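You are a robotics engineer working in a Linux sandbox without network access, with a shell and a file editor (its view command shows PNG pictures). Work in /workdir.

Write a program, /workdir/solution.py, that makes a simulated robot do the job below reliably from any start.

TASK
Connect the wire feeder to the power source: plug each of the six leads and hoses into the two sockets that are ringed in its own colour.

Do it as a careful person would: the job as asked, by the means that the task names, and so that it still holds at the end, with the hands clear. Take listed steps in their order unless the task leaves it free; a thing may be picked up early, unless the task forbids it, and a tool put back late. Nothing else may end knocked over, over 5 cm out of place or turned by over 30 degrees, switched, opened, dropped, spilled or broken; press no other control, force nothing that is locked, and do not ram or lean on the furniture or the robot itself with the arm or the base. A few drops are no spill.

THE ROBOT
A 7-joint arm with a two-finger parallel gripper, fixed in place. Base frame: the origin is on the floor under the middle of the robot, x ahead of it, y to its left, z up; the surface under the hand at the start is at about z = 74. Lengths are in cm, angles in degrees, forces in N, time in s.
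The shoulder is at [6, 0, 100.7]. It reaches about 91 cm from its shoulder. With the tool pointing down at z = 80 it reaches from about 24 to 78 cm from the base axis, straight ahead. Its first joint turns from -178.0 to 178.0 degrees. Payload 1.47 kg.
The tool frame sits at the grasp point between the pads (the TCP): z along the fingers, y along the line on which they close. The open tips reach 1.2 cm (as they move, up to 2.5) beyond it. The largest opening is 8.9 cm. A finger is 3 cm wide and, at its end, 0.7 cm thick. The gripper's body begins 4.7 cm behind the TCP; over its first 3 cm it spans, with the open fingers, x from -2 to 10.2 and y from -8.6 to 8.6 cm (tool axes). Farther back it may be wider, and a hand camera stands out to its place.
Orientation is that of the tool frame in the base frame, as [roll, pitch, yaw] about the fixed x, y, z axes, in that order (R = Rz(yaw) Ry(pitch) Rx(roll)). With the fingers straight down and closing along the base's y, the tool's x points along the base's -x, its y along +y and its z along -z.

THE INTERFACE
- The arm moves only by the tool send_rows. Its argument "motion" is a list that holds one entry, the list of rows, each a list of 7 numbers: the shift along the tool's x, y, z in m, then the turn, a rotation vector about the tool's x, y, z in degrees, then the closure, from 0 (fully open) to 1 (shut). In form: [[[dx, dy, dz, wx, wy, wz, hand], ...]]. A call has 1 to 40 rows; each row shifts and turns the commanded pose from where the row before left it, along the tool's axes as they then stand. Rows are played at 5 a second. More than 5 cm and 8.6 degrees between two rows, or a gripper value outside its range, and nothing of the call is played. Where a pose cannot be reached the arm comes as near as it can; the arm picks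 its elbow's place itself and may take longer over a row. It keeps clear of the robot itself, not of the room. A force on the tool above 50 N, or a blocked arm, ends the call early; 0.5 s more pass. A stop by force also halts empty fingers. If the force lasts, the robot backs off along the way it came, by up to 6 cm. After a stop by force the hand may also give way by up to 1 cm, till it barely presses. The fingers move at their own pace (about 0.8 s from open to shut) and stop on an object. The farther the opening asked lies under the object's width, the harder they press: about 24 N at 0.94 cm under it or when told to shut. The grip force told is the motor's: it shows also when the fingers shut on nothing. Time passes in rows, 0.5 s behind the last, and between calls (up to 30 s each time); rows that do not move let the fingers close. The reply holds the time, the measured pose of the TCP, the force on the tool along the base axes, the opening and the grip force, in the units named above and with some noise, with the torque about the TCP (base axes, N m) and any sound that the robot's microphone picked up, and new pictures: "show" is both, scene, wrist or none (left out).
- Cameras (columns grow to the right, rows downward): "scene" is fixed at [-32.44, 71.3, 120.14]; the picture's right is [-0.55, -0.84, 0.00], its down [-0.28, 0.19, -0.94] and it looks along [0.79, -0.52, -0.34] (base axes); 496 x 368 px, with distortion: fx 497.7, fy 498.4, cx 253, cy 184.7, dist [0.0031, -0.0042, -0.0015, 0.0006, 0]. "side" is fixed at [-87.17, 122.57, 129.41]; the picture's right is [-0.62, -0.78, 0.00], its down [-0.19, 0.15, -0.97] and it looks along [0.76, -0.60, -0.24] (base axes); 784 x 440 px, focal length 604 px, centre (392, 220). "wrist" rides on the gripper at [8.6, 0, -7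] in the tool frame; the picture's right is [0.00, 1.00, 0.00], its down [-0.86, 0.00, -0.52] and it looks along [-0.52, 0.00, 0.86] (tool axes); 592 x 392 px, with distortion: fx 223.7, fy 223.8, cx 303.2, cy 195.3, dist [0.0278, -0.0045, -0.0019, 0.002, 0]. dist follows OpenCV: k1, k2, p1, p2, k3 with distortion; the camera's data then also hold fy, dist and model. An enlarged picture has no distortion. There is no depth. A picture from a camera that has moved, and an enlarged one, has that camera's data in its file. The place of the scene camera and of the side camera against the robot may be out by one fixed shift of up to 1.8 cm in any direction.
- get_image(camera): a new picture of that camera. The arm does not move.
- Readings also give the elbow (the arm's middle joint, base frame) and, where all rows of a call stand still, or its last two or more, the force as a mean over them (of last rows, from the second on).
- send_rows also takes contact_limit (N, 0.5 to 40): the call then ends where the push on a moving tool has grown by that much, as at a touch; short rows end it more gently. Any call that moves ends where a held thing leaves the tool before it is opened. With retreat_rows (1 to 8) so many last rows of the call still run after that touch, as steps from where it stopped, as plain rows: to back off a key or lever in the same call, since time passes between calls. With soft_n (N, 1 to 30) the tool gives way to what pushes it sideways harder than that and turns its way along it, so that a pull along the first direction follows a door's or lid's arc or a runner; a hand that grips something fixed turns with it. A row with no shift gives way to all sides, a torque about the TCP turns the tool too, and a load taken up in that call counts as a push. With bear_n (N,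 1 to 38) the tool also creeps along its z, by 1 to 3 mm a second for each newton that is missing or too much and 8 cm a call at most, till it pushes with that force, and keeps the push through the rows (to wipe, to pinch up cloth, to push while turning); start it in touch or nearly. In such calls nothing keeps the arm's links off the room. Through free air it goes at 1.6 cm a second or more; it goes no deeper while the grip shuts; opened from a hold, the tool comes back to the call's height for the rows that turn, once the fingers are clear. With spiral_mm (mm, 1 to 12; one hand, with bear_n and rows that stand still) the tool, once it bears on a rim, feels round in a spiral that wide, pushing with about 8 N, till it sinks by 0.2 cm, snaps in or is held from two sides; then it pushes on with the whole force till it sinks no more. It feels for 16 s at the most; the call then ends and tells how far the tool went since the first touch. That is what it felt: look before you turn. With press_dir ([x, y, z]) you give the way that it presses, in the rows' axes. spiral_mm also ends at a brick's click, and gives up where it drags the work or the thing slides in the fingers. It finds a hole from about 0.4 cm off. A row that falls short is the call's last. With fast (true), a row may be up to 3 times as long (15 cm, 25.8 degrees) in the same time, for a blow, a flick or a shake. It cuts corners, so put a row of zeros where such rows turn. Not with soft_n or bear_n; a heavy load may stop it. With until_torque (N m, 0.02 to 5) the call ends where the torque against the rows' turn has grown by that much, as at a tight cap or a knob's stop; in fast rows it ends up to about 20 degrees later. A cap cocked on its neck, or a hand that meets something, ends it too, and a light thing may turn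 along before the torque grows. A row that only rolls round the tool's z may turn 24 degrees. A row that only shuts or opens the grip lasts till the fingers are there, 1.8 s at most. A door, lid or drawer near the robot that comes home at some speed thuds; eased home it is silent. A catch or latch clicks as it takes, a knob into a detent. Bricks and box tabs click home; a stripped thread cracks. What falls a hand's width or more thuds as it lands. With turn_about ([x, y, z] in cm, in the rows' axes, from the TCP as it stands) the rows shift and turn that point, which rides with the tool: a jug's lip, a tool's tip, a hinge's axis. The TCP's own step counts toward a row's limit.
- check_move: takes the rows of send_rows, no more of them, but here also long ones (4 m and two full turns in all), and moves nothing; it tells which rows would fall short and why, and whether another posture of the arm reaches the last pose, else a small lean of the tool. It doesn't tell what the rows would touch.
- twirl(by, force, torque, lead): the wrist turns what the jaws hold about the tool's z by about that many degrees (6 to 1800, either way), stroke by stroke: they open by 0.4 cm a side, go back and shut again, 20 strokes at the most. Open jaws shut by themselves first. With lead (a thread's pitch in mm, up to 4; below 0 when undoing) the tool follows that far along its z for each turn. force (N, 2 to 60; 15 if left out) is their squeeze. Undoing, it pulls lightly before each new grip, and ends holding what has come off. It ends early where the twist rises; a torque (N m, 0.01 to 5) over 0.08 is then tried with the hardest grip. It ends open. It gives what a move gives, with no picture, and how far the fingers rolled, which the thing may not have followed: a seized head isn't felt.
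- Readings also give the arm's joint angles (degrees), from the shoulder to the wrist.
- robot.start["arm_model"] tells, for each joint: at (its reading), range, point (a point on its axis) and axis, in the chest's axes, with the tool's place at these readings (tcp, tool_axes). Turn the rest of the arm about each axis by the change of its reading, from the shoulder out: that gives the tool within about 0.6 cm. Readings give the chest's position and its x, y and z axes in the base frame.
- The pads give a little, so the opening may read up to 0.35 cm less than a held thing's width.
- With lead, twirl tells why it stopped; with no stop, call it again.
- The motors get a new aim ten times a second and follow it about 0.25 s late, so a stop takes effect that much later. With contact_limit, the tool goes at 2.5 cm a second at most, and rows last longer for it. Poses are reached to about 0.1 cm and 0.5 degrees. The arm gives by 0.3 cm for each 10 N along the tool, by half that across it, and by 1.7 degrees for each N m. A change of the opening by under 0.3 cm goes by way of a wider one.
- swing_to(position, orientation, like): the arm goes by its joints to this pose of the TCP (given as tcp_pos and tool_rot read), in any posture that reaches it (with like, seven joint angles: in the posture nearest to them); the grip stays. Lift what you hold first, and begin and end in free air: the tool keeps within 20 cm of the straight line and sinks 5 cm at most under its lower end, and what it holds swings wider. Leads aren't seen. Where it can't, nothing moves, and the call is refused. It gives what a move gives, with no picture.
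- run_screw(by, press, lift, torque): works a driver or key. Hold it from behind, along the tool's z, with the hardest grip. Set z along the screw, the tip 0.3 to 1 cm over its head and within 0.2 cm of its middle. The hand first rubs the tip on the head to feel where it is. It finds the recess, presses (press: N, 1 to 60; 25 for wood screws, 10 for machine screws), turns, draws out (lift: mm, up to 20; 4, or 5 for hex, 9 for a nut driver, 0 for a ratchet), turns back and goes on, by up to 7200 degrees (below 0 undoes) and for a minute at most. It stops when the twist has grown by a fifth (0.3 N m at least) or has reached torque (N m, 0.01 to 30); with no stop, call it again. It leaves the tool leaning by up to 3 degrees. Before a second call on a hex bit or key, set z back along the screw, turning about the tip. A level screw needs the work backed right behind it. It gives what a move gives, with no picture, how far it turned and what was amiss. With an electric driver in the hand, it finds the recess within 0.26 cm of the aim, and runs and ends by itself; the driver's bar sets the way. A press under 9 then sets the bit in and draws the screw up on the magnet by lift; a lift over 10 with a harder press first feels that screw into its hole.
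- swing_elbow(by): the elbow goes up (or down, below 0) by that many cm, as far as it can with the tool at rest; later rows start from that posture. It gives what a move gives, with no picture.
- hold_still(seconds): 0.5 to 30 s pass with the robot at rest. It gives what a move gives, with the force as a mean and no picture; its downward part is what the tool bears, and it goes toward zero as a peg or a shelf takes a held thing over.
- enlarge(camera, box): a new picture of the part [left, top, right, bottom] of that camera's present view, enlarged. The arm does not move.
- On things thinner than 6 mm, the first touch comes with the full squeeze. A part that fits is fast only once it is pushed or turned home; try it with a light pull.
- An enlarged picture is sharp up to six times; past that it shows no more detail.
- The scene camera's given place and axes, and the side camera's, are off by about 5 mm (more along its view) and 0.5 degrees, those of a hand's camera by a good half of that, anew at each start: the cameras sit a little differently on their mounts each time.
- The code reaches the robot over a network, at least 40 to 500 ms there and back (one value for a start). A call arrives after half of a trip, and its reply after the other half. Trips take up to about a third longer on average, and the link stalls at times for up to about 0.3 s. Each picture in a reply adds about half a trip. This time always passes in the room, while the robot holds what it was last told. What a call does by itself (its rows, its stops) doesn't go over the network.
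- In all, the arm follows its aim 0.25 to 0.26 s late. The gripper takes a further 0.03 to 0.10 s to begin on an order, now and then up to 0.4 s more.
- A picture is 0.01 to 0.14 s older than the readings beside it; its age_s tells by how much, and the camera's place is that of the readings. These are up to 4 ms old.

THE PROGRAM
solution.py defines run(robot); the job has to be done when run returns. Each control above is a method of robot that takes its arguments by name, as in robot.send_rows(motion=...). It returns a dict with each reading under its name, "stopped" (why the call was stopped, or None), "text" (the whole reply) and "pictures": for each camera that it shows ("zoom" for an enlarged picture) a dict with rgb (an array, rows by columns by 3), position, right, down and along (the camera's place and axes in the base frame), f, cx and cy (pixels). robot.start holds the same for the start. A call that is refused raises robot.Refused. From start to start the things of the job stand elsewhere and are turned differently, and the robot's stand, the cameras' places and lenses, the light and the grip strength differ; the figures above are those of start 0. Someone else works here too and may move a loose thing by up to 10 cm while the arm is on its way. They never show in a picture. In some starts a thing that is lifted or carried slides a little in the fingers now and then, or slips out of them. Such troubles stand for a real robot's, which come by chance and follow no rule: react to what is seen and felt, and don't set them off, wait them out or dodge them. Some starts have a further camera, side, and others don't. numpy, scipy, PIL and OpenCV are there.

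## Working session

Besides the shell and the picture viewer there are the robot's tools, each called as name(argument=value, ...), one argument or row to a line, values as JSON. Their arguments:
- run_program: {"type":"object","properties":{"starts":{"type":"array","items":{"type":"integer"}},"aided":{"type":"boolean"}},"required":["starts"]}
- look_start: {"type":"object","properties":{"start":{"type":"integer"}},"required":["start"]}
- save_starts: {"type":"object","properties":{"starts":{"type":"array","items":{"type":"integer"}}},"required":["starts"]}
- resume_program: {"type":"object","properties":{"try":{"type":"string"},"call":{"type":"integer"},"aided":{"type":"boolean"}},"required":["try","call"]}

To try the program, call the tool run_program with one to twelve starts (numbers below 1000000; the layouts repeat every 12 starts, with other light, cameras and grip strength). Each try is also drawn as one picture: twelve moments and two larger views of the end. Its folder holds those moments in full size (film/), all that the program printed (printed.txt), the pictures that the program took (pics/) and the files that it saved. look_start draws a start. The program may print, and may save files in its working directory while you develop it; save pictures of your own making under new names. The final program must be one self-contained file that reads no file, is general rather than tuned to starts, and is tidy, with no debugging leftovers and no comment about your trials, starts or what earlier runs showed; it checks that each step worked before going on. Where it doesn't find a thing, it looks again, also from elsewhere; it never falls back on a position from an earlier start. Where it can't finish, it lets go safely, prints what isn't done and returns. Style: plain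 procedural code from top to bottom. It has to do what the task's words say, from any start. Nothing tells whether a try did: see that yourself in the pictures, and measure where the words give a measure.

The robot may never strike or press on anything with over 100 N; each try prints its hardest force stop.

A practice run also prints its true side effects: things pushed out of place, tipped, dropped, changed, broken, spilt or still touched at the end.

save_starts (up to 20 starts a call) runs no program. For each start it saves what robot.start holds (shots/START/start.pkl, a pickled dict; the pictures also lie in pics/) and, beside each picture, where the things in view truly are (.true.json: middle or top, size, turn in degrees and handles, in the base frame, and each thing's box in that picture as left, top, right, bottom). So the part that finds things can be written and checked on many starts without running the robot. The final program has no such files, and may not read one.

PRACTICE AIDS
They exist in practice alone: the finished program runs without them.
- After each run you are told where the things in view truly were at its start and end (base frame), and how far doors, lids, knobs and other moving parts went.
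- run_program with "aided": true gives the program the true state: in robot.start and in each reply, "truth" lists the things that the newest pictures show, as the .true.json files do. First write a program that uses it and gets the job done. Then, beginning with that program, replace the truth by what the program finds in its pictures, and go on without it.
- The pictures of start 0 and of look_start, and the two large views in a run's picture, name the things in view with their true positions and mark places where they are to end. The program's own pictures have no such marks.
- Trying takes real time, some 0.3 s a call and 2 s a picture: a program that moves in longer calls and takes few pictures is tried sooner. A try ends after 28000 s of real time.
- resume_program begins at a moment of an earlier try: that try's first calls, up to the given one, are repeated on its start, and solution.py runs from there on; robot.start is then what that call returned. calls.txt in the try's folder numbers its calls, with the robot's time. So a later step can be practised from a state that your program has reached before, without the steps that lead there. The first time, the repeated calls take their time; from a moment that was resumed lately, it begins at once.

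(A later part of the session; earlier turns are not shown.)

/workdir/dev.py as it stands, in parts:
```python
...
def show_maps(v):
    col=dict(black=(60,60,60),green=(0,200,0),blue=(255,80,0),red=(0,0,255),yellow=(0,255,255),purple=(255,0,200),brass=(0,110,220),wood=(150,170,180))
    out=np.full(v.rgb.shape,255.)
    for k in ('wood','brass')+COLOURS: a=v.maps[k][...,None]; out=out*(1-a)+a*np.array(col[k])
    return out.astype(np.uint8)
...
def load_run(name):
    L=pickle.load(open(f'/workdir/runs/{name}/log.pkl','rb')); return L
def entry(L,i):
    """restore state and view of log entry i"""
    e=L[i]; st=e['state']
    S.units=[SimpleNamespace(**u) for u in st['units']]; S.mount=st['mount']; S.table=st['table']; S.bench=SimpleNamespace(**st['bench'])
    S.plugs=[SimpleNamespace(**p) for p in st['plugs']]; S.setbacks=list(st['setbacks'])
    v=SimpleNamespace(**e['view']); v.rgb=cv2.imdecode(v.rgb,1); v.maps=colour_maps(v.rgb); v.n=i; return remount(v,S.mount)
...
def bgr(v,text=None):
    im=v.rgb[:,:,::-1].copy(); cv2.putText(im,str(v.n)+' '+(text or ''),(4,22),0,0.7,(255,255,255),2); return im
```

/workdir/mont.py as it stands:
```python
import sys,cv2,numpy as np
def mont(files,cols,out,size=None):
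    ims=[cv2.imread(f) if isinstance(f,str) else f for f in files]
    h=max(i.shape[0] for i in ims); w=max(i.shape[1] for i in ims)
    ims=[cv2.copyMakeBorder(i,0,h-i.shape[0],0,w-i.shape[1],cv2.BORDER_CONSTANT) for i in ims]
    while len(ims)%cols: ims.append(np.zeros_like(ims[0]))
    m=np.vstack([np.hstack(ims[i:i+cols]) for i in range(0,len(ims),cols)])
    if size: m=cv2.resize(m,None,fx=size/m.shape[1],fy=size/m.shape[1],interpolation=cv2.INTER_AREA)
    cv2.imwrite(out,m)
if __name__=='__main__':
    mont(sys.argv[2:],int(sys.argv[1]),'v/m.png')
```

```bash
cd /workdir && sed -n 1,70p runs/013_start1/out.txt | sed 's/  */ /g' | cut -c1-200; cat > vv.py <<'E'
from dev import *
L=load_run(sys.argv[1]); ims=[bgr(entry(L,int(i))) for i in sys.argv[2:]]
mont(ims,min(3,len(ims)) if len(ims)!=4 else 2,'v/m.png')
E
python3 vv.py 013_start1 8 9 10 11 12 13
```

```text
> find_units (<unit [37.08,54.48,78.83] h45.1 s0.77> <unit [65.55,27.53,78.83] h47.9 s0.69>)
 > search_units (<unit [37.08,54.48,78.83] h45.1 s0.77> <unit [65.55,27.53,78.83] h47.9 s0.69>)
 .c1 t3 send_ 11 [24.83,37.08,100.1] [135.0,31.0,0.0] F [-0.2,0.4,0.1] w 1.01 J [103,-23,-49,132,16,59,-87] 
 .c2 t4 send_ 1 show [24.83,37.08,100.1] [135.0,31.0,0.0] F [0.2,0.2,-0.1] w 1.01 J [103,-23,-49,132,16,59,-87] 
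 VIEW 0 call 2
 .c3 t7 send_ 12 [54.29,9.1,100.78] [138.0,31.0,-0.0] F [-0.2,-0.4,-0.3] w 1.01 J [133,-38,-112,84,-8,96,-117] 
 .c4 t8 send_ 1 show [54.28,9.12,100.79] [138.0,31.0,-0.0] F [-0.5,0.4,-0.8] w 1.01 J [133,-38,-112,84,-8,96,-117] 
 VIEW 1 call 4
 < search_units True
 .c5 t12 send_ 13 [30.65,45.25,85.74] [136.0,25.0,-40.0] F [0.8,0.2,-0.7] w 1.01 J [166,-32,-106,149,18,-21,-118] 
 > reset_posture
 .c6 t14 send_ 7 [21.89,29.28,103.87] [135.0,25.0,-40.0] F [0.2,1.1,-0.1] w 1.01 J [65,-64,-12,169,14,33,-98] 
 .c7 t16 swing positio,orienta,like [22.24,29.9,104.05] [61.0,-0.0,-0.0] F [-0.2,-0.9,-0.7] w 1.01 J [61,-27,1,130,0,77,0] 
 < reset_posture True
 .c8 t21 send_ 19 [29.9,44.83,85.94] [135.0,25.0,-40.0] F [0.0,0.1,-1.2] w 1.01 J [171,-24,-119,151,-15,-22,-86] 
 .c9 t22 send_ 1 show [29.89,44.82,85.96] [135.0,25.0,-40.0] F [-0.6,-0.8,0.7] w 1.01 J [171,-24,-119,151,-15,-22,-86] 
 VIEW 2 call 9
 .c10 t24 send_ 7 [22.16,46.65,97.09] [137.0,31.0,-0.0] F [0.0,-0.7,-0.4] w 1.01 J [153,-32,-84,124,-4,48,-68] 
 .c11 t25 send_ 1 show [22.18,46.65,97.1] [137.0,31.0,-0.0] F [0.1,0.4,1.0] w 1.01 J [153,-32,-84,124,-4,48,-68] 
 VIEW 3 call 11
 .c12 t28 send_ 8 [40.38,29.46,97.63] [136.0,31.0,0.0] F [-0.5,-0.4,0.0] w 1.01 J [129,-42,-86,115,-12,70,-87] 
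 .c13 t29 send_ 1 show [40.36,29.49,97.64] [136.0,31.0,0.0] F [0.2,-0.4,-0.1] w 1.01 J [129,-42,-86,115,-12,70,-87] 
 VIEW 4 call 13
 .c14 t35 send_ 30 [37.64,31.88,97.3] [-44.0,31.0,0.0] F [0.1,-0.4,-0.5] w 1.01 J [73,0,-14,119,-32,72,116] 
 .c15 t36 send_ 1 show [37.64,31.87,97.29] [-43.0,31.0,0.0] F [0.3,0.6,-0.7] w 1.01 J [73,0,-14,119,-32,72,116] 
 VIEW 5 call 15
 .c16 t39 send_ 8 [55.84,14.96,97.27] [-44.0,31.0,0.0] F [0.6,-0.9,0.3] w 1.01 J [54,3,-28,119,-35,53,90] 
 .c17 t40 send_ 1 show [55.82,14.99,97.27] [-43.0,31.0,0.0] F [-0.6,0.3,-0.8] w 1.01 J [54,3,-28,119,-35,53,90] 
 VIEW 6 call 17
 .c18 t43 send_ 7 [53.8,22.11,85.84] [-42.0,25.0,40.0] F [0.1,-0.1,0.4] w 1.01 J [85,24,-59,148,-7,-25,95] 
 .c19 t44 send_ 1 show [53.77,22.12,85.87] [-42.0,25.0,40.0] F [0.0,-0.4,-0.6] w 1.01 J [85,24,-59,148,-7,-25,95] 
 VIEW 7 call 19
 = measure_units True
 plugs gre[30,69]0.92 gre[3,48]0.82 yel[24,51]0.80 pur[14,65]0.80 red[12,59]0.71 bla[28,69]0.60 blu[18,46]0.56 blu[18,17]0.43
 plugs yel[24,51]0.90 blu[17,46]0.82 bla[22,48]0.72 gre[30,69]0.92 gre[3,48]0.82 pur[14,65]0.80 red[12,59]0.71 bla[28,69]0.60 blu[18,17]0.43
 plugs pur[64,21]0.87 gre[30,69]0.92 yel[24,51]0.90 gre[3,48]0.82 blu[17,46]0.82 pur[14,65]0.80 bla[22,48]0.72 red[12,59]0.71 red[59,12]0.65 bla[28,69]0.60 blu[40,-4]0.52
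 plugs bla[63,-4]1.00 pur[63,21]0.98 red[59,12]0.92 yel[74,8]0.90 blu[67,1]0.86 gre[30,69]0.92 yel[24,51]0.90 gre[3,48]0.82 blu[17,46]0.82 pur[14,65]0.80 bla[22,48]0.72 red[12,59]0.71
< find_units True
> work_on <green [29.65,69.19,83.67] h108 p0 s0.92>
 > inspect <green [29.65,69.19,83.67] h108 p0 s0.92>
 .c20 t59 send_ 29 [23.44,61.98,100.67] [108.0,25.0,0.0] F [0.2,-0.4,0.1] w 1.01 J [13,48,80,92,-42,57,-12] 
 .c21 t60 send_ 1 show [23.45,61.99,100.69] [108.0,25.0,0.0] F [0.5,0.2,-0.1] w 1.01 J [13,48,80,92,-42,57,-12] 
 VIEW 8 call 21
 plugs gre[3,48]0.89 gre[30,69]0.83 pur[14,65]0.83 red[12,59]0.77 bla[63,-4]1.00 pur[63,21]0.98 red[59,12]0.92 yel[74,8]0.90 yel[24,51]0.90 blu[67,1]0.86 blu[17,46]0.82 bla[22,48]0.72
 .c22 t63 send_ 4 [29.47,60.86,94.09] [108.0,20.0,0.0] F [0.3,-0.4,-0.2] w 1.01 J [14,52,73,89,-44,58,-17] 
 VIEW 9 call 23
 = refine_plug <green [29.76,68.55,83.99] h106 p0 s0.59>
 < inspect (<green [29.76,68.55,83.99] h106 p0 s0.99> view8 view9)
 = grip_to_insert None
 = grip_to_fetch None
 > fetch_by_lead <green [29.76,68.55,83.99] h106 p0 s0.99> view8
 = grip_on_lead <position=[11.48,42.88,76.43] angles=(150.00 0.00 0.00) opening=2.00 depth=0.35>
 .c24 t66 send_ 8 [16.47,40.12,85.4] [150.0,20.0,-0.0] F [0.1,0.8,0.8] w 1.01 J [-22,58,93,138,-51,54,-46] 
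 .c25 t67 send_ 1 show [16.49,40.16,85.41] [150.0,20.0,0.0] F [0.8,0.9,-0.6] w 1.01 J [-22,58,92,138,-51,54,-46] 
 VIEW 10 call 25
 = grip_on_lead <position=[11.46,42.93,76.43] angles=(150.00 0.00 0.00) opening=2.00 depth=0.35>
 = free_spot [15.76,69.55,73.98]
 = free_spot [-0.54,53.93,73.98]
 > take_hold <position=[11.46,42.93,76.43] angles=(150.00 0.00 0.00) opening=2.00 depth=0.35> (0.15 1.30)
 .c26 t68 send_ 4 [11.7,42.98,79.57] [150.0,-0.0,-0.0] F [-0.5,0.3,0.5] w 2.03 J [7,44,78,132,-58,54,-27] 
 .c27 t71 send_ 8 contact [11.32,42.83,76.55] [150.0,-0.0,-0.0] F [0.8,-0.9,1.7] w 2.03 J [10,47,73,132,-63,52,-24] 
 .c28 t72 send_ 1 [11.23,42.74,76.51] [150.0,-0.0,-0.0] F [-0.9,-1.5,1.6] w 0.52 J [10,47,73,132,-63,52,-24] 
 < take_hold True
 .c29 t74 send_ 4 [11.34,42.93,80.57] [150.0,-0.0,-0.0] F [-0.1,0.3,-0.1] w 0.52 J [6,44,80,132,-56,55,-27] 
 > put_down [-0.54,53.93,73.98] 150.00 0.00
 .c30 t76 send_ 8 [-0.47,54.02,80.97] [150.0,-0.0,0.0] F [0.3,0.6,-0.3] w 0.46 J [41,52,68,106,-55,63,-19] 
 .c31 t77 send_ 3 [-0.76,53.82,78.9] [150.0,0.0,0.0] F [-0.3,-0.1,0.3] w 0.46 J [42,53,66,107,-57,61,-18] 
 .c32 t79 send_ 6 contact [-0.65,53.93,76.49] [150.0,0.0,0.0] F [-0.6,0.5,0.9] w 0.46 J [44,55,63,107,-59,58,-17] STOP stopped in row 6: the force on the tool changed by as much as was asked; the comm
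 .c33 t80 send_ 1 [-0.61,53.97,76.5] [150.0,0.0,0.0] F [-0.2,-0.6,2.3] w 2.90 J [44,55,63,107,-59,58,-17] 
 .c34 t82 send_ 6 [-0.66,54.03,86.1] [150.0,0.0,0.0] F [0.5,0.3,0.5] w 2.90 J [39,48,73,105,-50,67,-22] 
```

View /workdir/v/m.png

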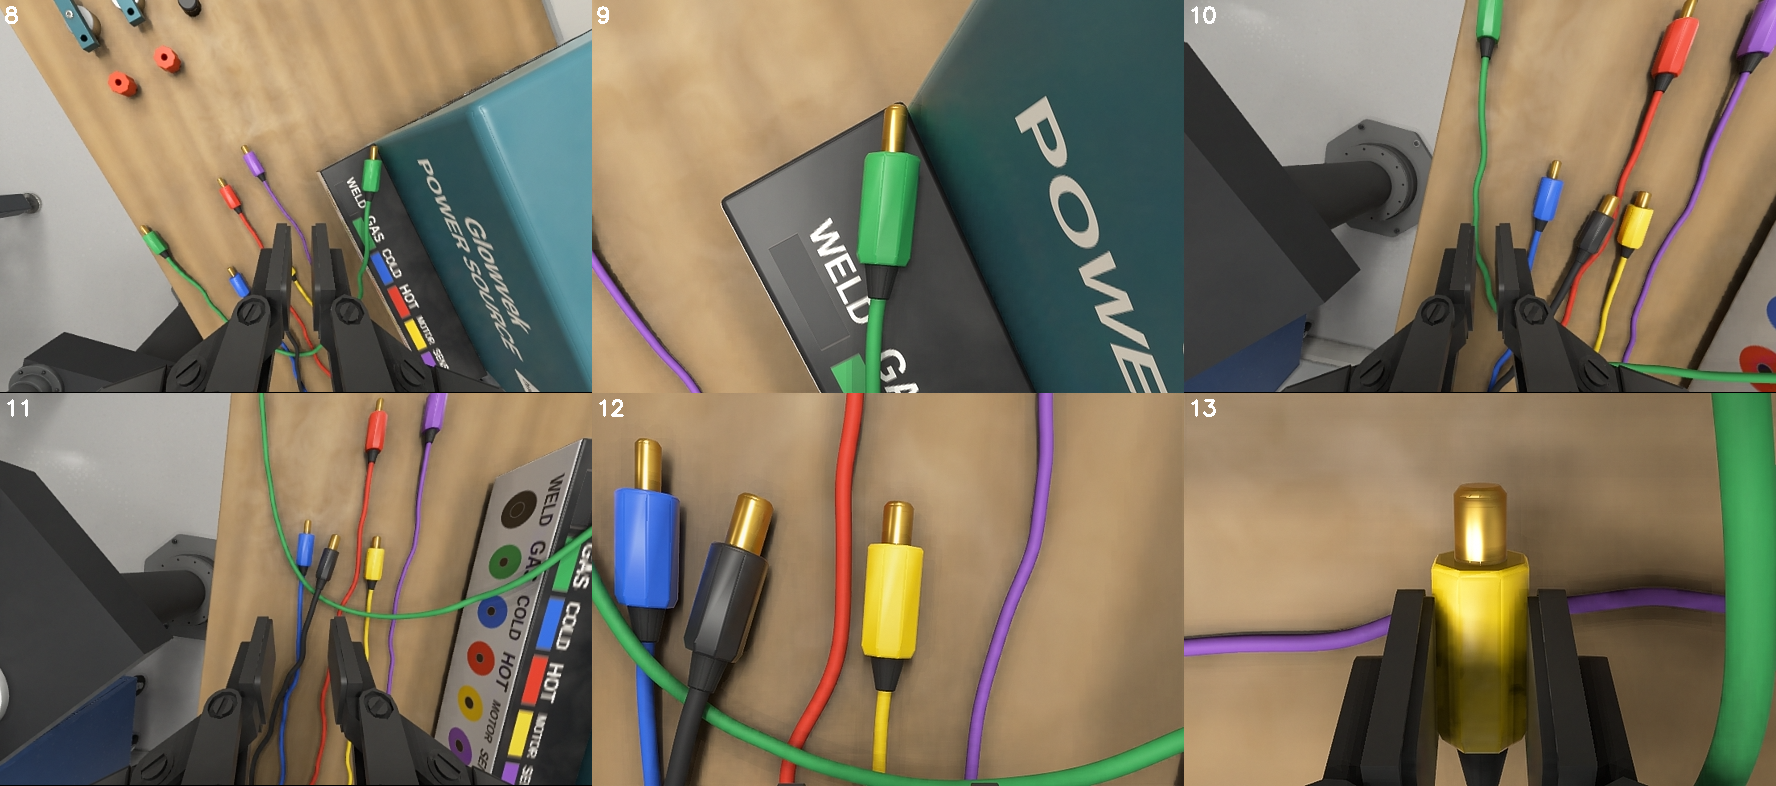

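```bash
cd /workdir && ./s.sh 014_start3 110
```

```text
34:> work_on <red [59.14,-10.35,74.92] h-96 p0 s0.72>
74:> work_on <purple [57.54,-23.38,74.92] h-84 p0 s0.91>
110:> work_on <purple [57.27,43.25,74.92] h96 p0 s0.88>
150:> work_on <red [64.02,45.08,74.92] h72 p0 s0.99>
162: > fetch_by_body <red [63.7,44.92,75.57] h73 p0 s0.90>  view17
176:> work_on <red [50.7,31.42,74.92] h73 p0 s0.90>
212:> work_on <yellow [52.1,-23.7,74.92] h-96 p0 s0.97>
248:> work_on <green [42.03,-19.43,74.92] h-84 p0 s0.95>
284:> work_on <blue [43.41,28.9,74.92] h96 p0 s0.70>
320:> work_on <yellow [47.4,28.73,74.92] h84 p0 s0.83>
328:> work_on <black [37.75,-26.4,74.92] h-96 p0 s0.96>
350: = measure_hold False
362:> work_on <blue [45.76,-28.88,74.92] h-84 p0 s0.98>
398:> work_on <green [44.08,44.45,74.92] h84 p0 s0.89>
434:> work_on <black [38.83,40.2,74.92] h96 p0 s0.75>
470:> work_on <yellow [47.43,28.57,74.92] h84 p0 s0.63>
478:> work_on <black [36.93,-25.15,74.92] h-84 p0 s0.92>
489: = socket_gaps blu:0.10 gre:0.10 bla:None pur:0.45 yel:None red:None
490: > reseat  purple 0.45
506: = socket_gaps blu:0.10 gre:0.05 bla:None pur:0.10 yel:None red:None
511: = socket_gaps red:0.40 bla:None gre:0.10 yel:0.10 blu:0.10 pur:0.10
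512: > reseat  red 0.40
528: = socket_gaps red:0.10 bla:None gre:0.10 yel:0.15 blu:0.15 pur:0.10
529:> survey -16.00
546:> work_on <black [36.32,-15.1,74.92] h-84 p0 s0.96>
582:> work_on <yellow [47.38,28.93,74.92] h84 p0 s0.67>
592: > fetch_by_lead <yellow [47.45,28.79,75.15] h89 p0 s0.45> view63
593: = grip_on_lead 
597: = grip_on_lead 
612:> work_on <yellow [47.95,28.29,74.92] h89 p0 s0.45>
653: = socket_gaps blu:0.10 gre:0.10 bla:None pur:0.10 yel:None red:None
658: = socket_gaps red:0.10 bla:0.10 gre:0.10 yel:0.05 blu:0.10 pur:0.05
659:> survey -21.00
681: = socket_gaps blu:0.10 gre:0.10 bla:None pur:0.10 yel:None red:None
686: = socket_gaps red:0.10 bla:0.05 gre:0.05 yel:0.05 blu:0.10 pur:0.05
687:> survey -11.00
709: = socket_gaps blu:0.10 gre:0.10 bla:None pur:0.10 yel:None red:None
714: = socket_gaps red:0.10 bla:0.10 gre:0.10 yel:0.10 blu:0.10 pur:0.05
715:> survey -16.00
737: = socket_gaps blu:0.10 gre:0.10 bla:None pur:0.10 yel:None red:None
742: = socket_gaps red:0.10 bla:0.05 gre:0.10 yel:0.10 blu:0.10 pur:0.05
```

View /workdir/runs/014_start3/film.png

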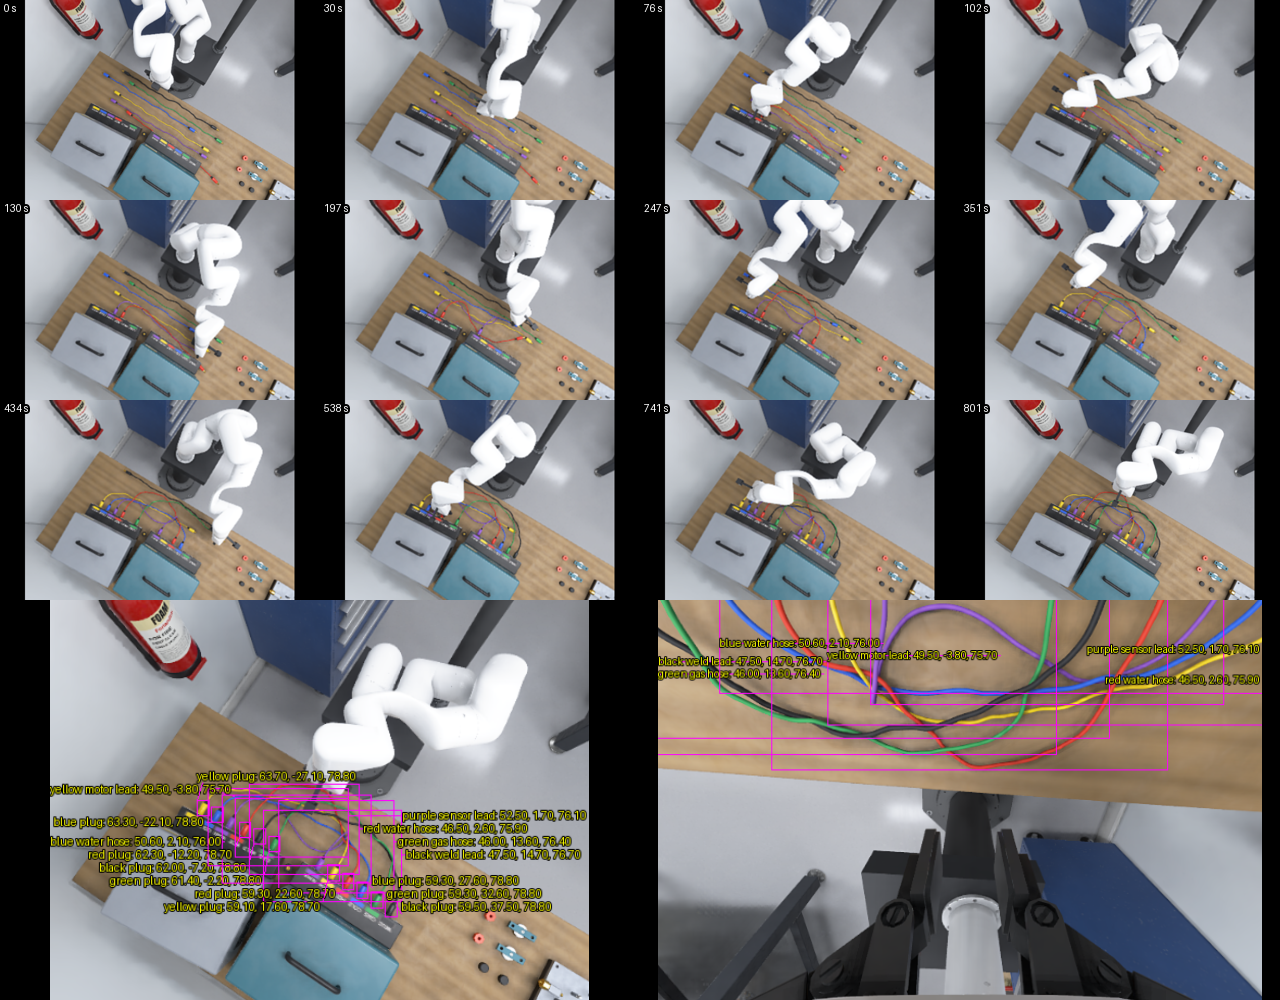

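```bash
cd /workdir && sed -n '320,362p;480,490p' runs/014_start3/out.txt | sed 's/  */ /g; s/J \[.*\] STOP/STOP/; s/stopped in row//; s/the force on the tool changed.*got//' | cut -c1-170
```

```text
> work_on <yellow [47.4,28.73,74.92] h84 p0 s0.83>
 > inspect <yellow [47.4,28.73,74.92] h84 p0 s0.83>
 .c151 t339 send_ 13 [38.86,24.7,92.03] [84.0,25.0,-0.0] F [0.4,-0.7,-0.3] w 2.91 J [23,-16,7,147,36,39,-81] 
 .c152 t340 send_ 1 show [38.89,24.71,92.03] [84.0,25.0,-0.0] F [-0.5,0.0,0.3] w 2.91 J [23,-16,7,147,36,39,-81] 
 VIEW 31 call 152
 plugs gre[44,44]0.89 bla[39,40]0.75 yel[47,29]0.70 bla[38,-26]0.96 blu[46,-37]0.89
 .c153 t344 send_ 4 [47.98,23.09,85.27] [96.0,20.0,0.0] F [0.4,0.0,-0.6] w 2.91 J [20,8,3,129,30,40,-96] 
 VIEW 32 call 154
> work_on <black [37.75,-26.4,74.92] h-96 p0 s0.96>
 > inspect <black [37.75,-26.4,74.92] h-96 p0 s0.96>
 .c155 t351 send_ 29 [46.21,-22.39,91.91] [-96.0,25.0,-0.0] F [-0.3,0.5,0.8] w 2.91 J [-27,-2,7,131,-32,50,97] 
 .c156 t352 send_ 1 show [46.21,-22.37,91.93] [-96.0,25.0,-0.0] F [-0.1,-0.5,1.4] w 2.91 J [-27,-2,7,131,-32,50,97] 
 VIEW 33 call 156
 plugs bla[38,-26]1.00 blu[46,-29]0.98 gre[44,44]0.89 bla[39,40]0.75
 .c157 t356 send_ 4 [38.29,-20.04,85.46] [-96.0,20.0,0.0] F [0.0,-0.4,-0.2] w 2.91 J [-29,-10,4,150,-32,37,97] 
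 VIEW 34 call 158
 = refine_plug <black [37.78,-26.09,75.14] h-90 p0 s0.55>
 < inspect (<black [37.78,-26.09,75.14] h-90 p0 s0.86> view33 view34)
 = grip_to_insert <position=[37.78,-25.19,76.93] angles=(-89.99 20.00 0.00) opening=2.90 depth=0.80>
 > connect <black [37.78,-26.09,75.14] h-90 p0 s0.86> <position=[37.78,-25.19,76.93] angles=(-89.99 20.00 0.00) opening=2.90 depth=0.80> view33
 > take_hold <position=[37.78,-25.19,76.93] angles=(-89.99 20.00 0.00) opening=2.90 depth=0.80> (1.60 2.05)
 .c159 t358 send_ 3 [37.64,-25.26,79.91] [-90.0,20.0,0.0] F [-0.9,0.6,-0.7] w 2.91 J [-35,3,-1,149,-45,23,96] 
 .c160 t361 send_ 8 contact [37.77,-25.47,76.89] [-90.0,20.0,0.0] F [-0.1,0.3,-0.5] w 2.91 J [-34,9,-3,147,-54,19,103] 
 .c161 t362 send_ 1 [37.77,-25.48,76.92] [-90.0,20.0,0.0] F [-1.0,-0.4,0.2] w 1.79 J [-34,9,-3,147,-54,19,103] 
 < take_hold True
 .c162 t364 send_ 6 [37.67,-25.47,86.08] [-90.0,20.0,0.0] F [-0.5,0.6,0.0] w 1.79 J [-33,-8,-1,148,-32,32,83] 
 > insert <unit [64.18,-14.54,78.86] h5.5 s0.97> <colour=black middle=[-0.04,-0.0,1.88] lean=20.00>
 .c163 t368 send_ 13 [57.07,-7.8,85.64] [5.0,20.0,0.0] F [-0.2,0.2,-1.0] w 1.82 J [-18,8,8,134,12,19,-25] 
 .c164 t370 send_ 4 [56.86,-7.87,80.71] [5.0,20.0,-0.0] F [-0.1,0.7,0.0] w 1.80 J [-18,15,9,135,13,11,-27] 
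 VIEW 35 call 165
 = measure_hold False
 hold <colour=black middle=[-0.36,0.0,2.25] lean=21.53>
 < insert False
 .c166 t372 send_ 4 [56.69,-7.58,86.08] [5.0,20.0,0.0] F [0.1,0.7,-1.7] w 1.80 J [-17,7,8,135,11,19,-25] 
 = free_spot [36.78,-24.59,74.03]
 > put_down [36.78,-24.59,74.03] -89.99 21.53
 .c167 t376 send_ 14 [36.76,-24.92,85.85] [-90.0,22.0,-0.0] F [-1.1,1.1,-0.3] w 1.80 J [-35,-10,1,151,-36,32,86] 
 .c168 t378 send_ 5 [36.92,-24.58,79.29] [-90.0,21.0,0.0] F [0.4,0.3,0.6] w 1.80 J [-37,2,1,151,-52,22,102] 
 .c169 t380 send_ 6 contact [37.01,-24.63,77.04] [-90.0,21.0,0.0] F [-0.3,0.6,-0.6] w 1.80 J [-36,7,0,149,-59,20,109] 
 .c170 t381 send_ 1 [37.0,-24.63,77.06] [-90.0,21.0,0.0] F [0.8,0.0,0.2] w 2.92 J [-36,7,0,149,-59,20,109] 
 .c171 t384 send_ 6 [37.13,-24.45,86.04] [-90.0,21.0,0.0] F [-0.5,-0.3,-1.1] w 2.92 J [-34,-10,1,151,-35,32,86] 
 < connect False
> work_on <blue [45.76,-28.88,74.92] h-84 p0 s0.98>
 .c227 t502 send_ 26 [44.57,-19.56,91.85] [-84.0,25.0,0.0] F [0.6,-0.1,-0.1] w 2.93 J [-100,-50,78,139,39,47,35] 
 .c228 t504 send_ 1 show [44.57,-19.54,91.86] [-84.0,25.0,0.0] F [0.4,0.0,-0.1] w 2.93 J [-100,-50,78,139,39,47,35] 
 VIEW 47 call 228
 plugs
> check_sockets
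 .c229 t509 send_ 15 [52.48,33.04,88.22] [-1.0,20.0,-0.0] F [0.1,0.2,-0.2] w 2.93 J [-75,-44,106,115,46,42,10] 
 VIEW 48 call 230
 .c231 t511 send_ 5 [52.34,17.51,88.52] [-1.0,20.0,-0.0] F [0.2,0.1,0.2] w 2.93 J [-71,-33,93,134,46,33,-8] 
 VIEW 49 call 232
 = socket_gaps blu:0.10 gre:0.10 bla:None pur:0.45 yel:None red:None
 > reseat <unit [60.89,25.06,78.86] h-0.6 s0.99> purple 0.45
```

```bash
cd /workdir && python3 - <<'E'
from dev import *
L=load_run('014_start3'); ims=[]
for i in (31,32,35,47,48,49):
    v=entry(L,i); ims.append(bgr(v))
for i in (32,48,49):
    v=entry(L,i); ims.append(show_maps(v))
mont(ims,3,'v/m.png')
E
```

```text
(no output)
```

View /workdir/v/m.png

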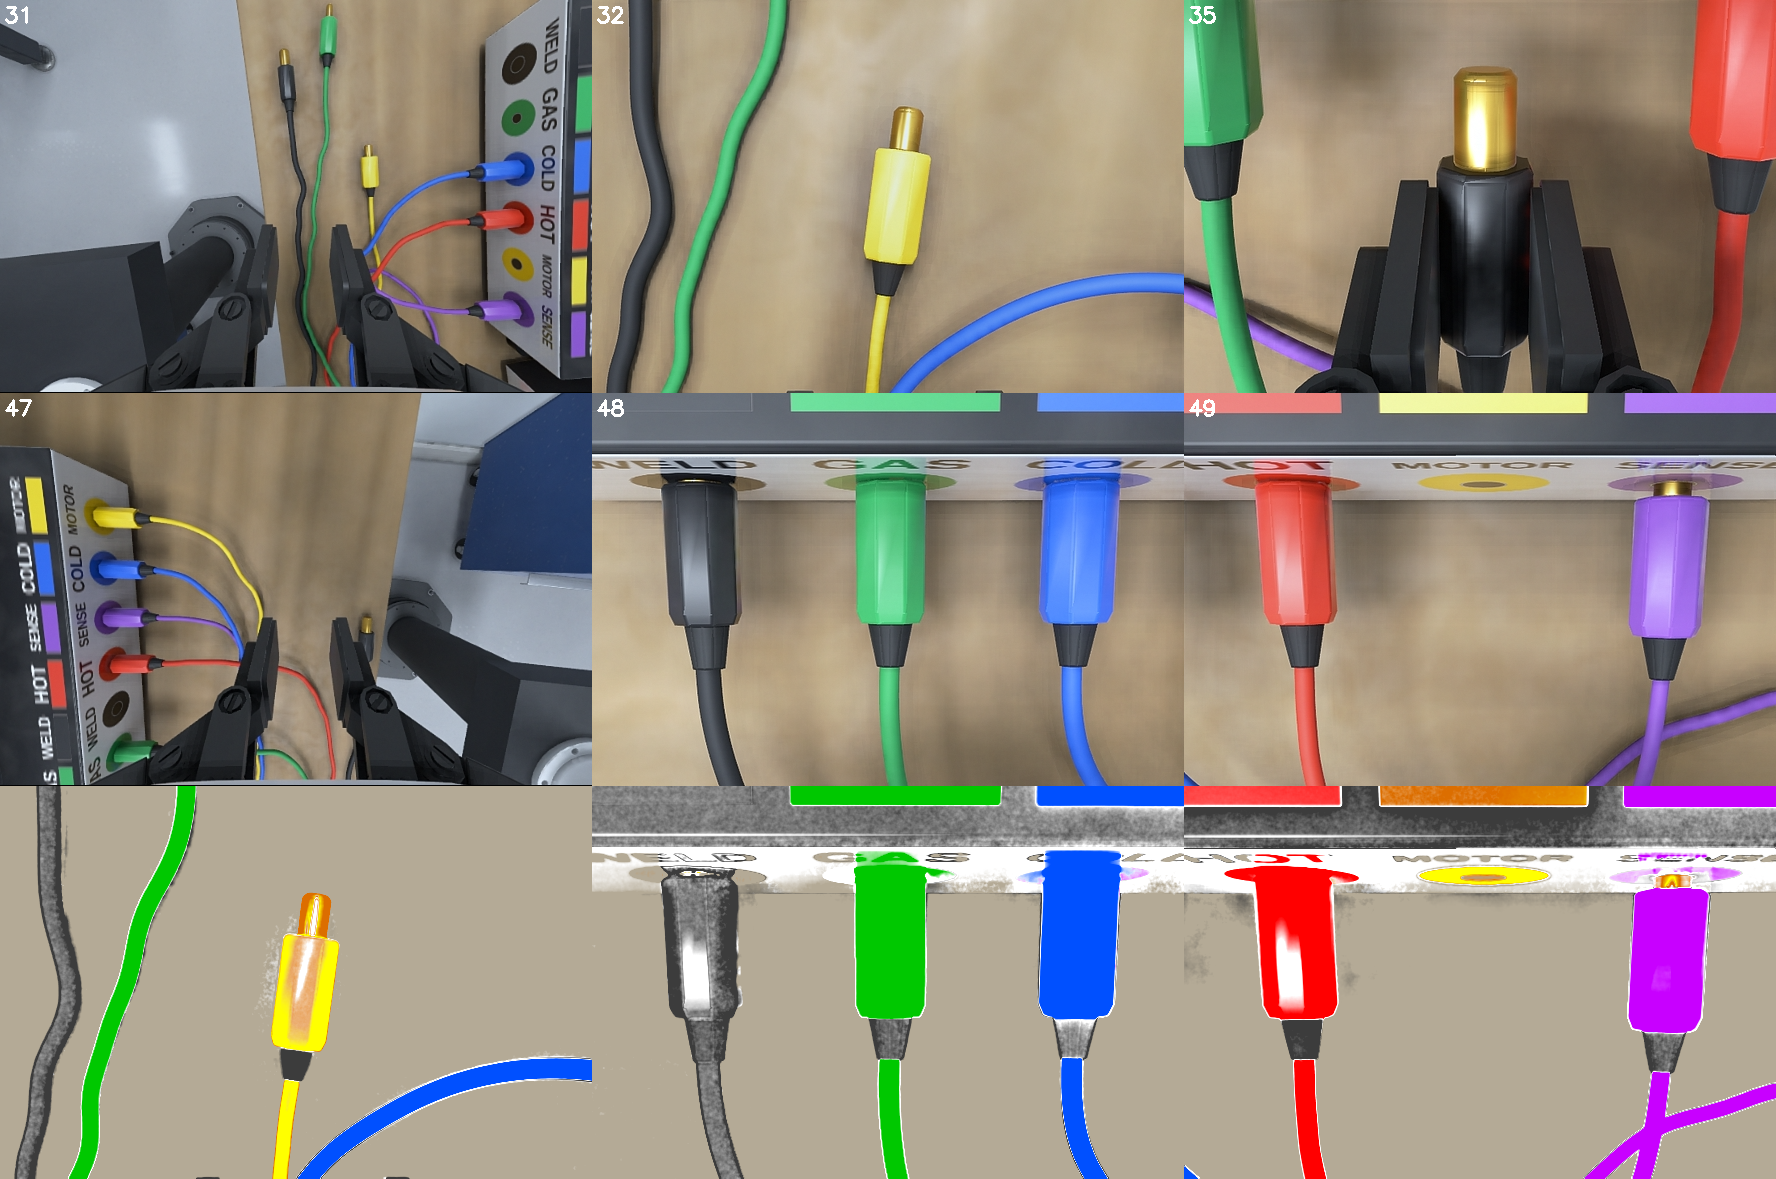

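```bash
cd /workdir && cat > c.sh <<'E'
#!/bin/bash
sed -n "$2" runs/$1/out.txt | sed 's/  */ /g; s/J \[[^]]*\]//; s/stopped in row//; s/the force on the tool changed.*got//; s/<unit[^>]*>//; s/send_ //' | cut -c1-${3:-150}
E
chmod +x c.sh; grep -h 'heard\|< push_home\|hold <\|= gap_left' runs/014_start3/out.txt | sed 's/  */ /g; s/J \[[^]]*\]//; s/stopped in row//; s/the force on the tool changed.*got//; s/send_ //' | cut -c1-120 | head -70; ./c.sh 014_start3 '50,73p'
```

```text
 > take_hold <position=[58.28,-9.29,77.32] angles=(-95.71 20.00 18.00) opening=2.25 depth=0.29> (1.60 2.05)
 hold <colour=red middle=[-0.23,0.0,2.82] lean=20.47>
 = gap_left 0.36
 = gap_left 0.36
 = gap_left -0.06
 < push_home True
 > take_hold <position=[57.66,-22.13,76.93] angles=(-89.60 20.00 0.00) opening=2.90 depth=0.80> (1.60 2.05)
 hold <colour=purple middle=[0.15,0.0,2.19] lean=20.20>
 .c47 t113 13 contact [61.64,-17.29,80.79] [6.0,20.0,0.0] F [-1.6,0.3,0.7] w 1.81  STOP  13:  heard: snap
 < push_home True
 > take_hold <position=[56.37,39.03,77.32] angles=(90.00 20.00 -18.00) opening=2.25 depth=0.29> (1.60 2.05)
 hold <colour=purple middle=[0.04,0.0,2.71] lean=16.84>
 = gap_left 0.29
 = gap_left 0.29
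 = gap_left 0.01
 < push_home True
 > take_hold <position=[62.85,45.19,77.06] angles=(252.55 0.00 24.00) opening=2.25 depth=0.28> (1.40 2.90)
 > take_hold <position=[49.77,34.84,77.03] angles=(134.47 20.00 0.00) opening=2.25 depth=0.80> (1.60 2.05)
 hold <colour=red middle=[0.04,0.0,2.09] lean=11.75>
 .c95 t224 14 contact [58.48,22.65,80.6] [-1.0,11.0,-0.0] F [-1.4,0.1,-1.0] w 1.79  STOP  14:  heard: snap
 < push_home True
 > take_hold <position=[52.24,-22.96,76.93] angles=(-91.41 20.00 0.00) opening=2.90 depth=0.80> (1.60 2.05)
 hold <colour=yellow middle=[0.28,0.0,2.23] lean=19.93>
 .c112 t260 13 contact [62.53,-27.22,80.86] [5.0,20.0,0.0] F [-0.8,0.4,-2.4] w 1.78  STOP  13:  heard: snap
 < push_home True
 > take_hold <position=[41.72,-18.58,76.93] angles=(-81.49 20.00 0.00) opening=2.25 depth=0.80> (1.60 2.05)
 hold <colour=green middle=[0.17,0.0,2.21] lean=21.09>
 .c129 t294 14 contact [60.15,-2.35,80.72] [6.0,21.0,0.0] F [-3.1,0.6,2.1] w 1.80  STOP  14:  heard: snap
 < push_home True
 > take_hold <position=[43.57,27.9,76.93] angles=(97.22 20.00 0.00) opening=2.25 depth=0.80> (1.60 2.05)
 hold <colour=blue middle=[-0.07,0.0,2.16] lean=20.47>
 .c146 t329 14 contact [58.34,27.62,80.76] [-1.0,20.0,-0.0] F [-0.5,0.1,-2.2] w 1.80  STOP  14:  heard: snap
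 < push_home True
 > take_hold <position=[37.78,-25.19,76.93] angles=(-89.99 20.00 0.00) opening=2.90 depth=0.80> (1.60 2.05)
 hold <colour=black middle=[-0.36,0.0,2.25] lean=21.53>
 > take_hold <position=[45.73,-27.89,76.93] angles=(-84.34 20.00 0.00) opening=2.90 depth=0.80> (1.60 2.05)
 hold <colour=blue middle=[0.03,-0.0,2.3] lean=22.09>
 .c184 t410 14 contact [62.16,-22.25,80.81] [6.0,21.0,-0.0] F [-0.4,0.6,-3.7] w 1.80  STOP  14:  heard: snap
 < push_home True
 > take_hold <position=[43.74,43.16,76.93] angles=(81.80 20.00 0.00) opening=2.90 depth=0.80> (1.60 2.05)
 hold <colour=green middle=[-0.0,0.0,2.28] lean=20.73>
 .c201 t446 14 contact [58.31,32.62,80.9] [-0.0,20.0,-0.0] F [-0.5,0.7,-3.0] w 1.80  STOP  14:  heard: snap
 < push_home True
 > take_hold <position=[38.54,39.6,76.93] angles=(85.75 20.00 0.00) opening=2.90 depth=0.80> (1.60 2.05)
 hold <colour=black middle=[0.05,0.0,2.41] lean=20.82>
 .c218 t482 15 contact [58.17,37.66,80.9] [-1.0,20.0,-0.0] F [-1.0,-0.3,-1.7] w 1.80  STOP  15:  heard: snap
 < push_home True
 > take_hold <position=[57.6,12.6,80.87] angles=(-0.64 20.00 0.00) opening=3.00 depth=0.80> (1.50 2.20)
 .c236 t520 6 contact [57.92,12.6,80.82] [-1.0,19.0,-0.0] F [-2.0,2.0,0.9] w 1.95  STOP  6:  heard: snap
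 < push_home True
 > take_hold <position=[60.86,-12.35,80.87] angles=(5.46 20.00 0.00) opening=3.00 depth=0.80> (1.50 2.20)
 .c251 t543 6 contact [61.18,-12.31,81.02] [5.0,19.0,0.0] F [-2.2,0.1,0.9] w 1.95  STOP  6:  heard: snap
 < push_home True
 > take_hold <position=[36.26,-14.51,76.93] angles=(-84.51 20.00 0.00) opening=2.25 depth=0.80> (1.60 2.05)
 hold <colour=black middle=[0.01,0.0,2.56] lean=20.37>
 .c279 t604 15 contact [60.66,-7.31,81.07] [5.0,20.0,-0.0] F [-0.3,-0.6,-3.4] w 1.82  STOP  15:  heard: snap
 < push_home True
 > take_hold <position=[47.32,24.59,76.48] angles=(90.00 0.00 0.00) opening=2.00 depth=0.35> (0.15 1.30)
 > take_hold <position=[47.94,27.58,76.93] angles=(91.16 20.00 0.00) opening=2.25 depth=0.80> (1.60 2.05)
 hold <colour=yellow middle=[-0.21,0.0,2.36] lean=22.31>
 .c311 t665 13 contact [58.28,17.64,80.97] [-1.0,21.0,-0.0] F [-4.1,-0.5,2.0] w 1.79  STOP  13:  heard: snap
 < push_home True
 < take_hold True
 .c24 t64 6 [57.35,-9.21,86.1] [-96.0,20.0,18.0] F [0.1,-0.7,-0.2] w 1.89  
 > insert  <colour=red middle=[-0.05,-0.0,2.58] lean=19.88>
 .c25 t68 16 [57.26,-12.73,86.37] [5.0,20.0,-0.0] F [0.6,0.0,0.0] w 1.89  
 .c26 t69 4 [57.34,-12.77,81.19] [5.0,20.0,-0.0] F [-1.0,0.6,-0.5] w 1.89  
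 VIEW 10 call 27
 = measure_hold True
 hold <colour=red middle=[-0.23,0.0,2.82] lean=20.47>
 .c28 t72 3 [59.1,-12.51,81.65] [5.0,21.0,-0.0] F [0.4,0.1,-0.4] w 1.89  
 > push_home  <colour=red middle=[-0.23,0.0,2.82] lean=20.47>
 .c29 t76 14 contact [61.03,-12.36,81.31] [6.0,19.0,0.0] F [-3.5,1.0,2.3] w 1.88  STOP  14: 
 = gap_left 0.36
 = gap_left 0.36
 .c30 t78 8 contact [61.45,-12.41,81.35] [5.0,18.0,1.0] F [-2.0,1.5,6.7] w 1.81  STOP  8: 
 = gap_left -0.06
 < push_home True
 > holds_fast 
 .c31 t80 3 [61.42,-12.42,81.41] [5.0,18.0,1.0] F [8.7,1.4,2.3] w 1.81  
 .c32 t81 1 [61.45,-12.42,81.39] [5.0,18.0,1.0] F [-2.8,1.9,7.0] w 1.81  
 < holds_fast True
 .c33 t83 1 [61.45,-12.41,81.42] [5.0,18.0,1.0] F [-0.8,-1.0,-0.7] w 2.97  
 .c34 t85 4 [60.37,-12.65,85.51] [5.0,18.0,1.0] F [-0.4,-0.7,0.9] w 2.97  
 < insert True
 < connect True
```

```bash
cd /workdir && ./c.sh 013_start1 '232,282p;326,338p;388,405p;493,516p' 140 | grep -v 'plugs \|VIEW'; grep -n VIEW runs/013_start1/out.txt | awk -F: '$1>260 && $1<530' | tr -s ' ' | tr '\n' ';'
```

```text
 .c110 t220 6 [20.17,60.42,86.13] [135.0,20.0,0.0] F [0.0,-0.5,0.0] w 1.80  
 > insert  <colour=purple middle=[0.31,-0.0,2.14] lean=19.90>
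 .c111 t223 13 [40.29,41.77,85.72] [46.0,20.0,0.0] F [-0.1,0.9,0.3] w 1.80  
 .c112 t225 4 [39.99,41.63,80.65] [45.0,20.0,0.0] F [-0.1,-0.2,-0.4] w 1.80  
 = measure_hold True
 hold <colour=purple middle=[0.25,0.0,2.42] lean=22.73>
 .c114 t227 3 [41.3,42.96,80.97] [45.0,23.0,0.0] F [-0.3,0.4,0.6] w 1.80  
 > push_home  <colour=purple middle=[0.25,0.0,2.42] lean=22.73>
 .c115 t229 13 contact [41.63,43.43,80.97] [45.0,23.0,-0.0] F [-0.1,-1.4,0.9] w 1.80  STOP  8: 
 = gap_left 1.46
 = gap_left 1.46
 < push_home False
 .c116 t231 5 [40.01,41.51,80.91] [45.0,23.0,-0.0] F [0.4,-0.6,-0.4] w 1.80  
 = measure_hold True
 hold <colour=purple middle=[0.33,0.0,2.33] lean=21.90>
 .c118 t233 3 [41.47,43.09,80.84] [45.0,22.0,0.0] F [-0.5,-0.6,0.6] w 1.80  
 > feel_home  <colour=purple middle=[0.33,0.0,2.33] lean=21.90>
 .c119 t234 6 contact [41.78,43.35,80.84] [45.0,22.0,-0.0] F [-0.5,-1.8,-1.2] w 1.80  STOP  4: 
 .c120 t238 5 bear_n,spiral_,press_d [42.44,44.13,80.72] [45.0,20.0,-0.0] F [-0.5,-0.9,0.4] w 1.80  STOP  5: it sank and bears again, or is 
 = gap_left 0.39
 .c121 t240 9 contact [42.76,44.45,80.72] [45.0,19.0,-0.0] F [-1.1,-2.0,-0.6] w 1.80  STOP  8:  heard: snap
 < feel_home True
 > holds_fast 
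 .c122 t241 3 [42.75,44.36,80.65] [45.0,20.0,0.0] F [5.5,7.5,-3.1] w 1.80  
 .c123 t242 1 [42.75,44.37,80.67] [45.0,20.0,0.0] F [-3.1,-4.8,2.1] w 1.80  
 < holds_fast True
 .c124 t243 1 [42.75,44.35,80.67] [45.0,20.0,0.0] F [-0.5,-0.3,0.7] w 2.91  
 .c125 t245 4 [41.95,43.54,85.84] [45.0,20.0,0.0] F [-0.3,0.5,0.3] w 2.91  
 < insert True
 < connect True
> work_on <blue [18.05,45.54,74.87] h132 p0 s0.78>
 > inspect <blue [18.05,45.54,74.87] h132 p0 s0.78>
 .c126 t248 13 [27.19,47.51,91.88] [132.0,25.0,-0.0] F [-0.7,-0.1,0.7] w 2.91  
 .c127 t249 1 show [27.21,47.5,91.86] [132.0,25.0,-0.0] F [0.6,1.1,0.0] w 2.91  
 .c128 t252 4 [21.55,41.12,85.47] [132.0,20.0,0.0] F [0.0,-0.8,-0.3] w 2.91  
 = refine_plug <blue [17.85,45.66,75.19] h132 p0 s0.75>
 < inspect (<blue [17.85,45.66,75.19] h132 p0 s1.00> view27 view28)
 = grip_to_insert <position=[18.46,45.0,76.89] angles=(132.41 20.00 0.00) opening=2.25 depth=0.80>
 > connect <blue [17.85,45.66,75.19] h132 p0 s1.00> <position=[18.46,45.0,76.89] angles=(132.41 20.00 0.00) opening=2.25 depth=0.80> view27
 > take_hold <position=[18.46,45.0,76.89] angles=(132.41 20.00 0.00) opening=2.25 depth=0.80> (1.60 2.05)
 .c130 t254 3 [18.63,44.95,79.67] [132.0,20.0,-0.0] F [0.0,0.3,-0.1] w 2.21  
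 .c131 t256 8 contact [18.55,45.24,78.74] [132.0,20.0,-0.0] F [0.4,0.1,2.3] w 2.21  STOP  6: 
 .c132 t257 1 [18.48,45.18,78.72] [132.0,20.0,-0.0] F [-1.2,-0.7,3.2] w 2.50  
 .c133 t259 5 [18.5,45.23,86.03] [132.0,20.0,-0.0] F [-0.3,0.1,-0.7] w 2.55  
 < take_hold False
 < connect False
 .c154 t296 4 [22.11,40.3,85.27] [120.0,20.0,-0.0] F [-0.3,-0.3,-0.5] w 2.91  
 = refine_plug <black [19.62,45.03,74.6] h117 p0 s0.51>
 < inspect (<black [19.62,45.03,74.6] h117 p0 s0.95> view32 view33)
 = grip_to_insert <position=[20.03,44.23,76.89] angles=(117.17 20.00 0.00) opening=2.25 depth=0.80>
 > connect <black [19.62,45.03,74.6] h117 p0 s0.95> <position=[20.03,44.23,76.89] angles=(117.17 20.00 0.00) opening=2.25 depth=0.80> view32
 > take_hold <position=[20.03,44.23,76.89] angles=(117.17 20.00 0.00) opening=2.25 depth=0.80> (1.60 2.05)
 .c156 t297 3 [19.79,44.14,79.88] [117.0,20.0,-0.0] F [0.0,0.1,-0.7] w 2.19  
 .c157 t299 8 contact [20.28,44.14,78.58] [117.0,20.0,-0.0] F [-0.4,-0.2,-0.2] w 2.19  STOP  6: 
 .c158 t301 1 [20.27,44.14,78.58] [117.0,20.0,-0.0] F [0.7,0.0,0.2] w 2.50  
 .c159 t302 5 [20.44,44.35,86.04] [117.0,20.0,0.0] F [-0.1,0.1,-1.2] w 2.50  
 < take_hold False
 < connect False
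 = refine_plug <blue [17.63,43.79,75.1] h125 p0 s0.74>
 < inspect (<blue [17.63,43.79,75.1] h125 p0 s0.95> view38 view39)
 = grip_to_fetch <position=[17.63,43.79,76.52] angles=(125.46 0.00 0.00) opening=2.25 depth=0.80>
 > fetch_by_body <blue [17.63,43.79,75.1] h125 p0 s0.95> <position=[17.63,43.79,76.52] angles=(125.46 0.00 0.00) opening=2.25 depth=0.80> vi
 = free_spot [22.63,46.79,73.98]
 > take_hold <position=[17.63,43.79,76.52] angles=(125.46 0.00 0.00) opening=2.25 depth=0.80> (1.40 2.90)
 .c183 t350 5 [17.51,43.73,79.6] [125.0,-0.0,0.0] F [-0.3,0.2,-0.3] w 2.18  
 .c184 t352 8 contact [17.67,43.79,76.52] [126.0,-0.0,0.0] F [-1.5,-0.7,3.0] w 2.18  
 .c185 t354 1 [17.68,43.81,76.53] [126.0,-0.0,0.0] F [-0.3,-0.8,3.3] w 1.78  
 < take_hold True
 .c186 t355 4 [17.67,43.76,80.44] [126.0,-0.0,0.0] F [0.2,0.2,-1.4] w 1.78  
 > put_down [22.63,46.79,73.98] 125.46 0.00
 .c187 t357 4 [22.49,46.67,81.19] [125.0,0.0,-0.0] F [-0.4,-1.3,-0.2] w 1.78  
 .c188 t358 3 [22.55,46.79,78.79] [126.0,0.0,0.0] F [-0.8,0.4,-0.5] w 1.78  
 .c189 t360 6 contact [22.61,46.84,78.35] [126.0,-0.0,0.0] F [-1.0,-0.3,0.6] w 1.78  STOP  3: 
 .c190 t361 1 [22.7,46.77,78.34] [126.0,-0.0,0.0] F [0.7,0.9,0.2] w 2.88  
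 .c191 t362 5 [22.69,46.75,85.84] [126.0,-0.0,0.0] F [-0.5,0.4,-0.3] w 2.88  
 .c230 t433 4 [21.67,40.95,85.48] [108.0,20.0,0.0] F [-0.7,0.1,-0.6] w 2.92  
 = refine_plug <blue [20.08,46.21,74.96] h114 p0 s0.74>
 < inspect (<blue [20.08,46.21,74.96] h114 p0 s0.95> view48 view49)
 > fetch_by_lead <blue [20.08,46.21,74.96] h114 p0 s0.95> view48
 = grip_on_lead <position=[21.87,42.08,76.43] angles=(120.00 0.00 0.00) opening=2.00 depth=0.35>
 .c232 t435 3 [24.51,37.43,85.34] [120.0,20.0,0.0] F [0.1,0.1,-0.4] w 2.92  
 .c233 t436 1 show [24.5,37.44,85.34] [120.0,20.0,0.0] F [-0.1,-0.4,-0.3] w 2.92  
 = grip_on_lead <position=[21.81,42.06,76.43] angles=(105.00 0.00 0.00) opening=2.00 depth=0.35>
 = free_spot [18.58,40.71,73.98]
 = free_spot [18.81,39.06,73.98]
 > take_hold <position=[21.81,42.06,76.43] angles=(105.00 0.00 0.00) opening=2.00 depth=0.35> (0.15 1.30)
 .c234 t438 6 [21.74,41.87,79.31] [105.0,-0.0,-0.0] F [0.5,-0.7,-0.3] w 2.00  
 .c235 t441 8 contact [21.95,41.93,76.54] [105.0,-0.0,-0.0] F [0.6,-0.3,0.7] w 2.00  
 .c236 t442 1 [21.92,41.93,76.5] [105.0,-0.0,0.0] F [-1.4,0.0,2.1] w 0.47  
 < take_hold True
 .c237 t443 4 [21.99,41.88,80.28] [105.0,-0.0,-0.0] F [0.0,-1.4,0.1] w 0.47  
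 > put_down [18.81,39.06,73.98] 105.00 0.00
 .c238 t445 3 [19.07,38.99,80.85] [105.0,-0.0,0.0] F [-0.1,-0.3,-0.4] w 0.47  
 .c239 t446 2 [18.82,39.03,78.81] [105.0,-0.0,-0.0] F [0.8,0.0,-0.9] w 0.47  
 .c240 t448 6 contact [18.73,39.16,76.72] [105.0,-0.0,-0.0] F [-1.0,0.6,-0.4] w 0.47  
 .c241 t449 1 [18.71,39.15,76.71] [105.0,-0.0,-0.0] F [-1.0,0.4,-0.2] w 2.90  
 .c242 t451 6 [18.88,39.12,86.04] [105.0,-0.0,-0.0] F [-0.4,0.7,-0.2] w 2.90  
268: VIEW 27 call 127;271: VIEW 28 call 129;287: VIEW 29 call 135;290: VIEW 30 call 137;304: VIEW 31 call 144;324: VIEW 32 call 153;327: VIEW 33 call 155;343: VIEW 34 call 161;349: VIEW 35 call 163;352: VIEW 36 call 165;366: VIEW 37 call 172;385: VIEW 38 call 180;388: VIEW 39 call 182;410: VIEW 40 call 193;413: VIEW 41 call 195;422: VIEW 42 call 197;442: VIEW 43 call 208;445: VIEW 44 call 210;455: VIEW 45 call 212;458: VIEW 46 call 214;472: VIEW 47 call 221;491: VIEW 48 call 229;494: VIEW 49 call 231;501: VIEW 50 call 233;521: VIEW 51 call 244;524: VIEW 52 call 246;
```

```bash
cd /workdir && python3 vv.py 013_start1 27 28 33 39 49 52
```

```text
(no output)
```

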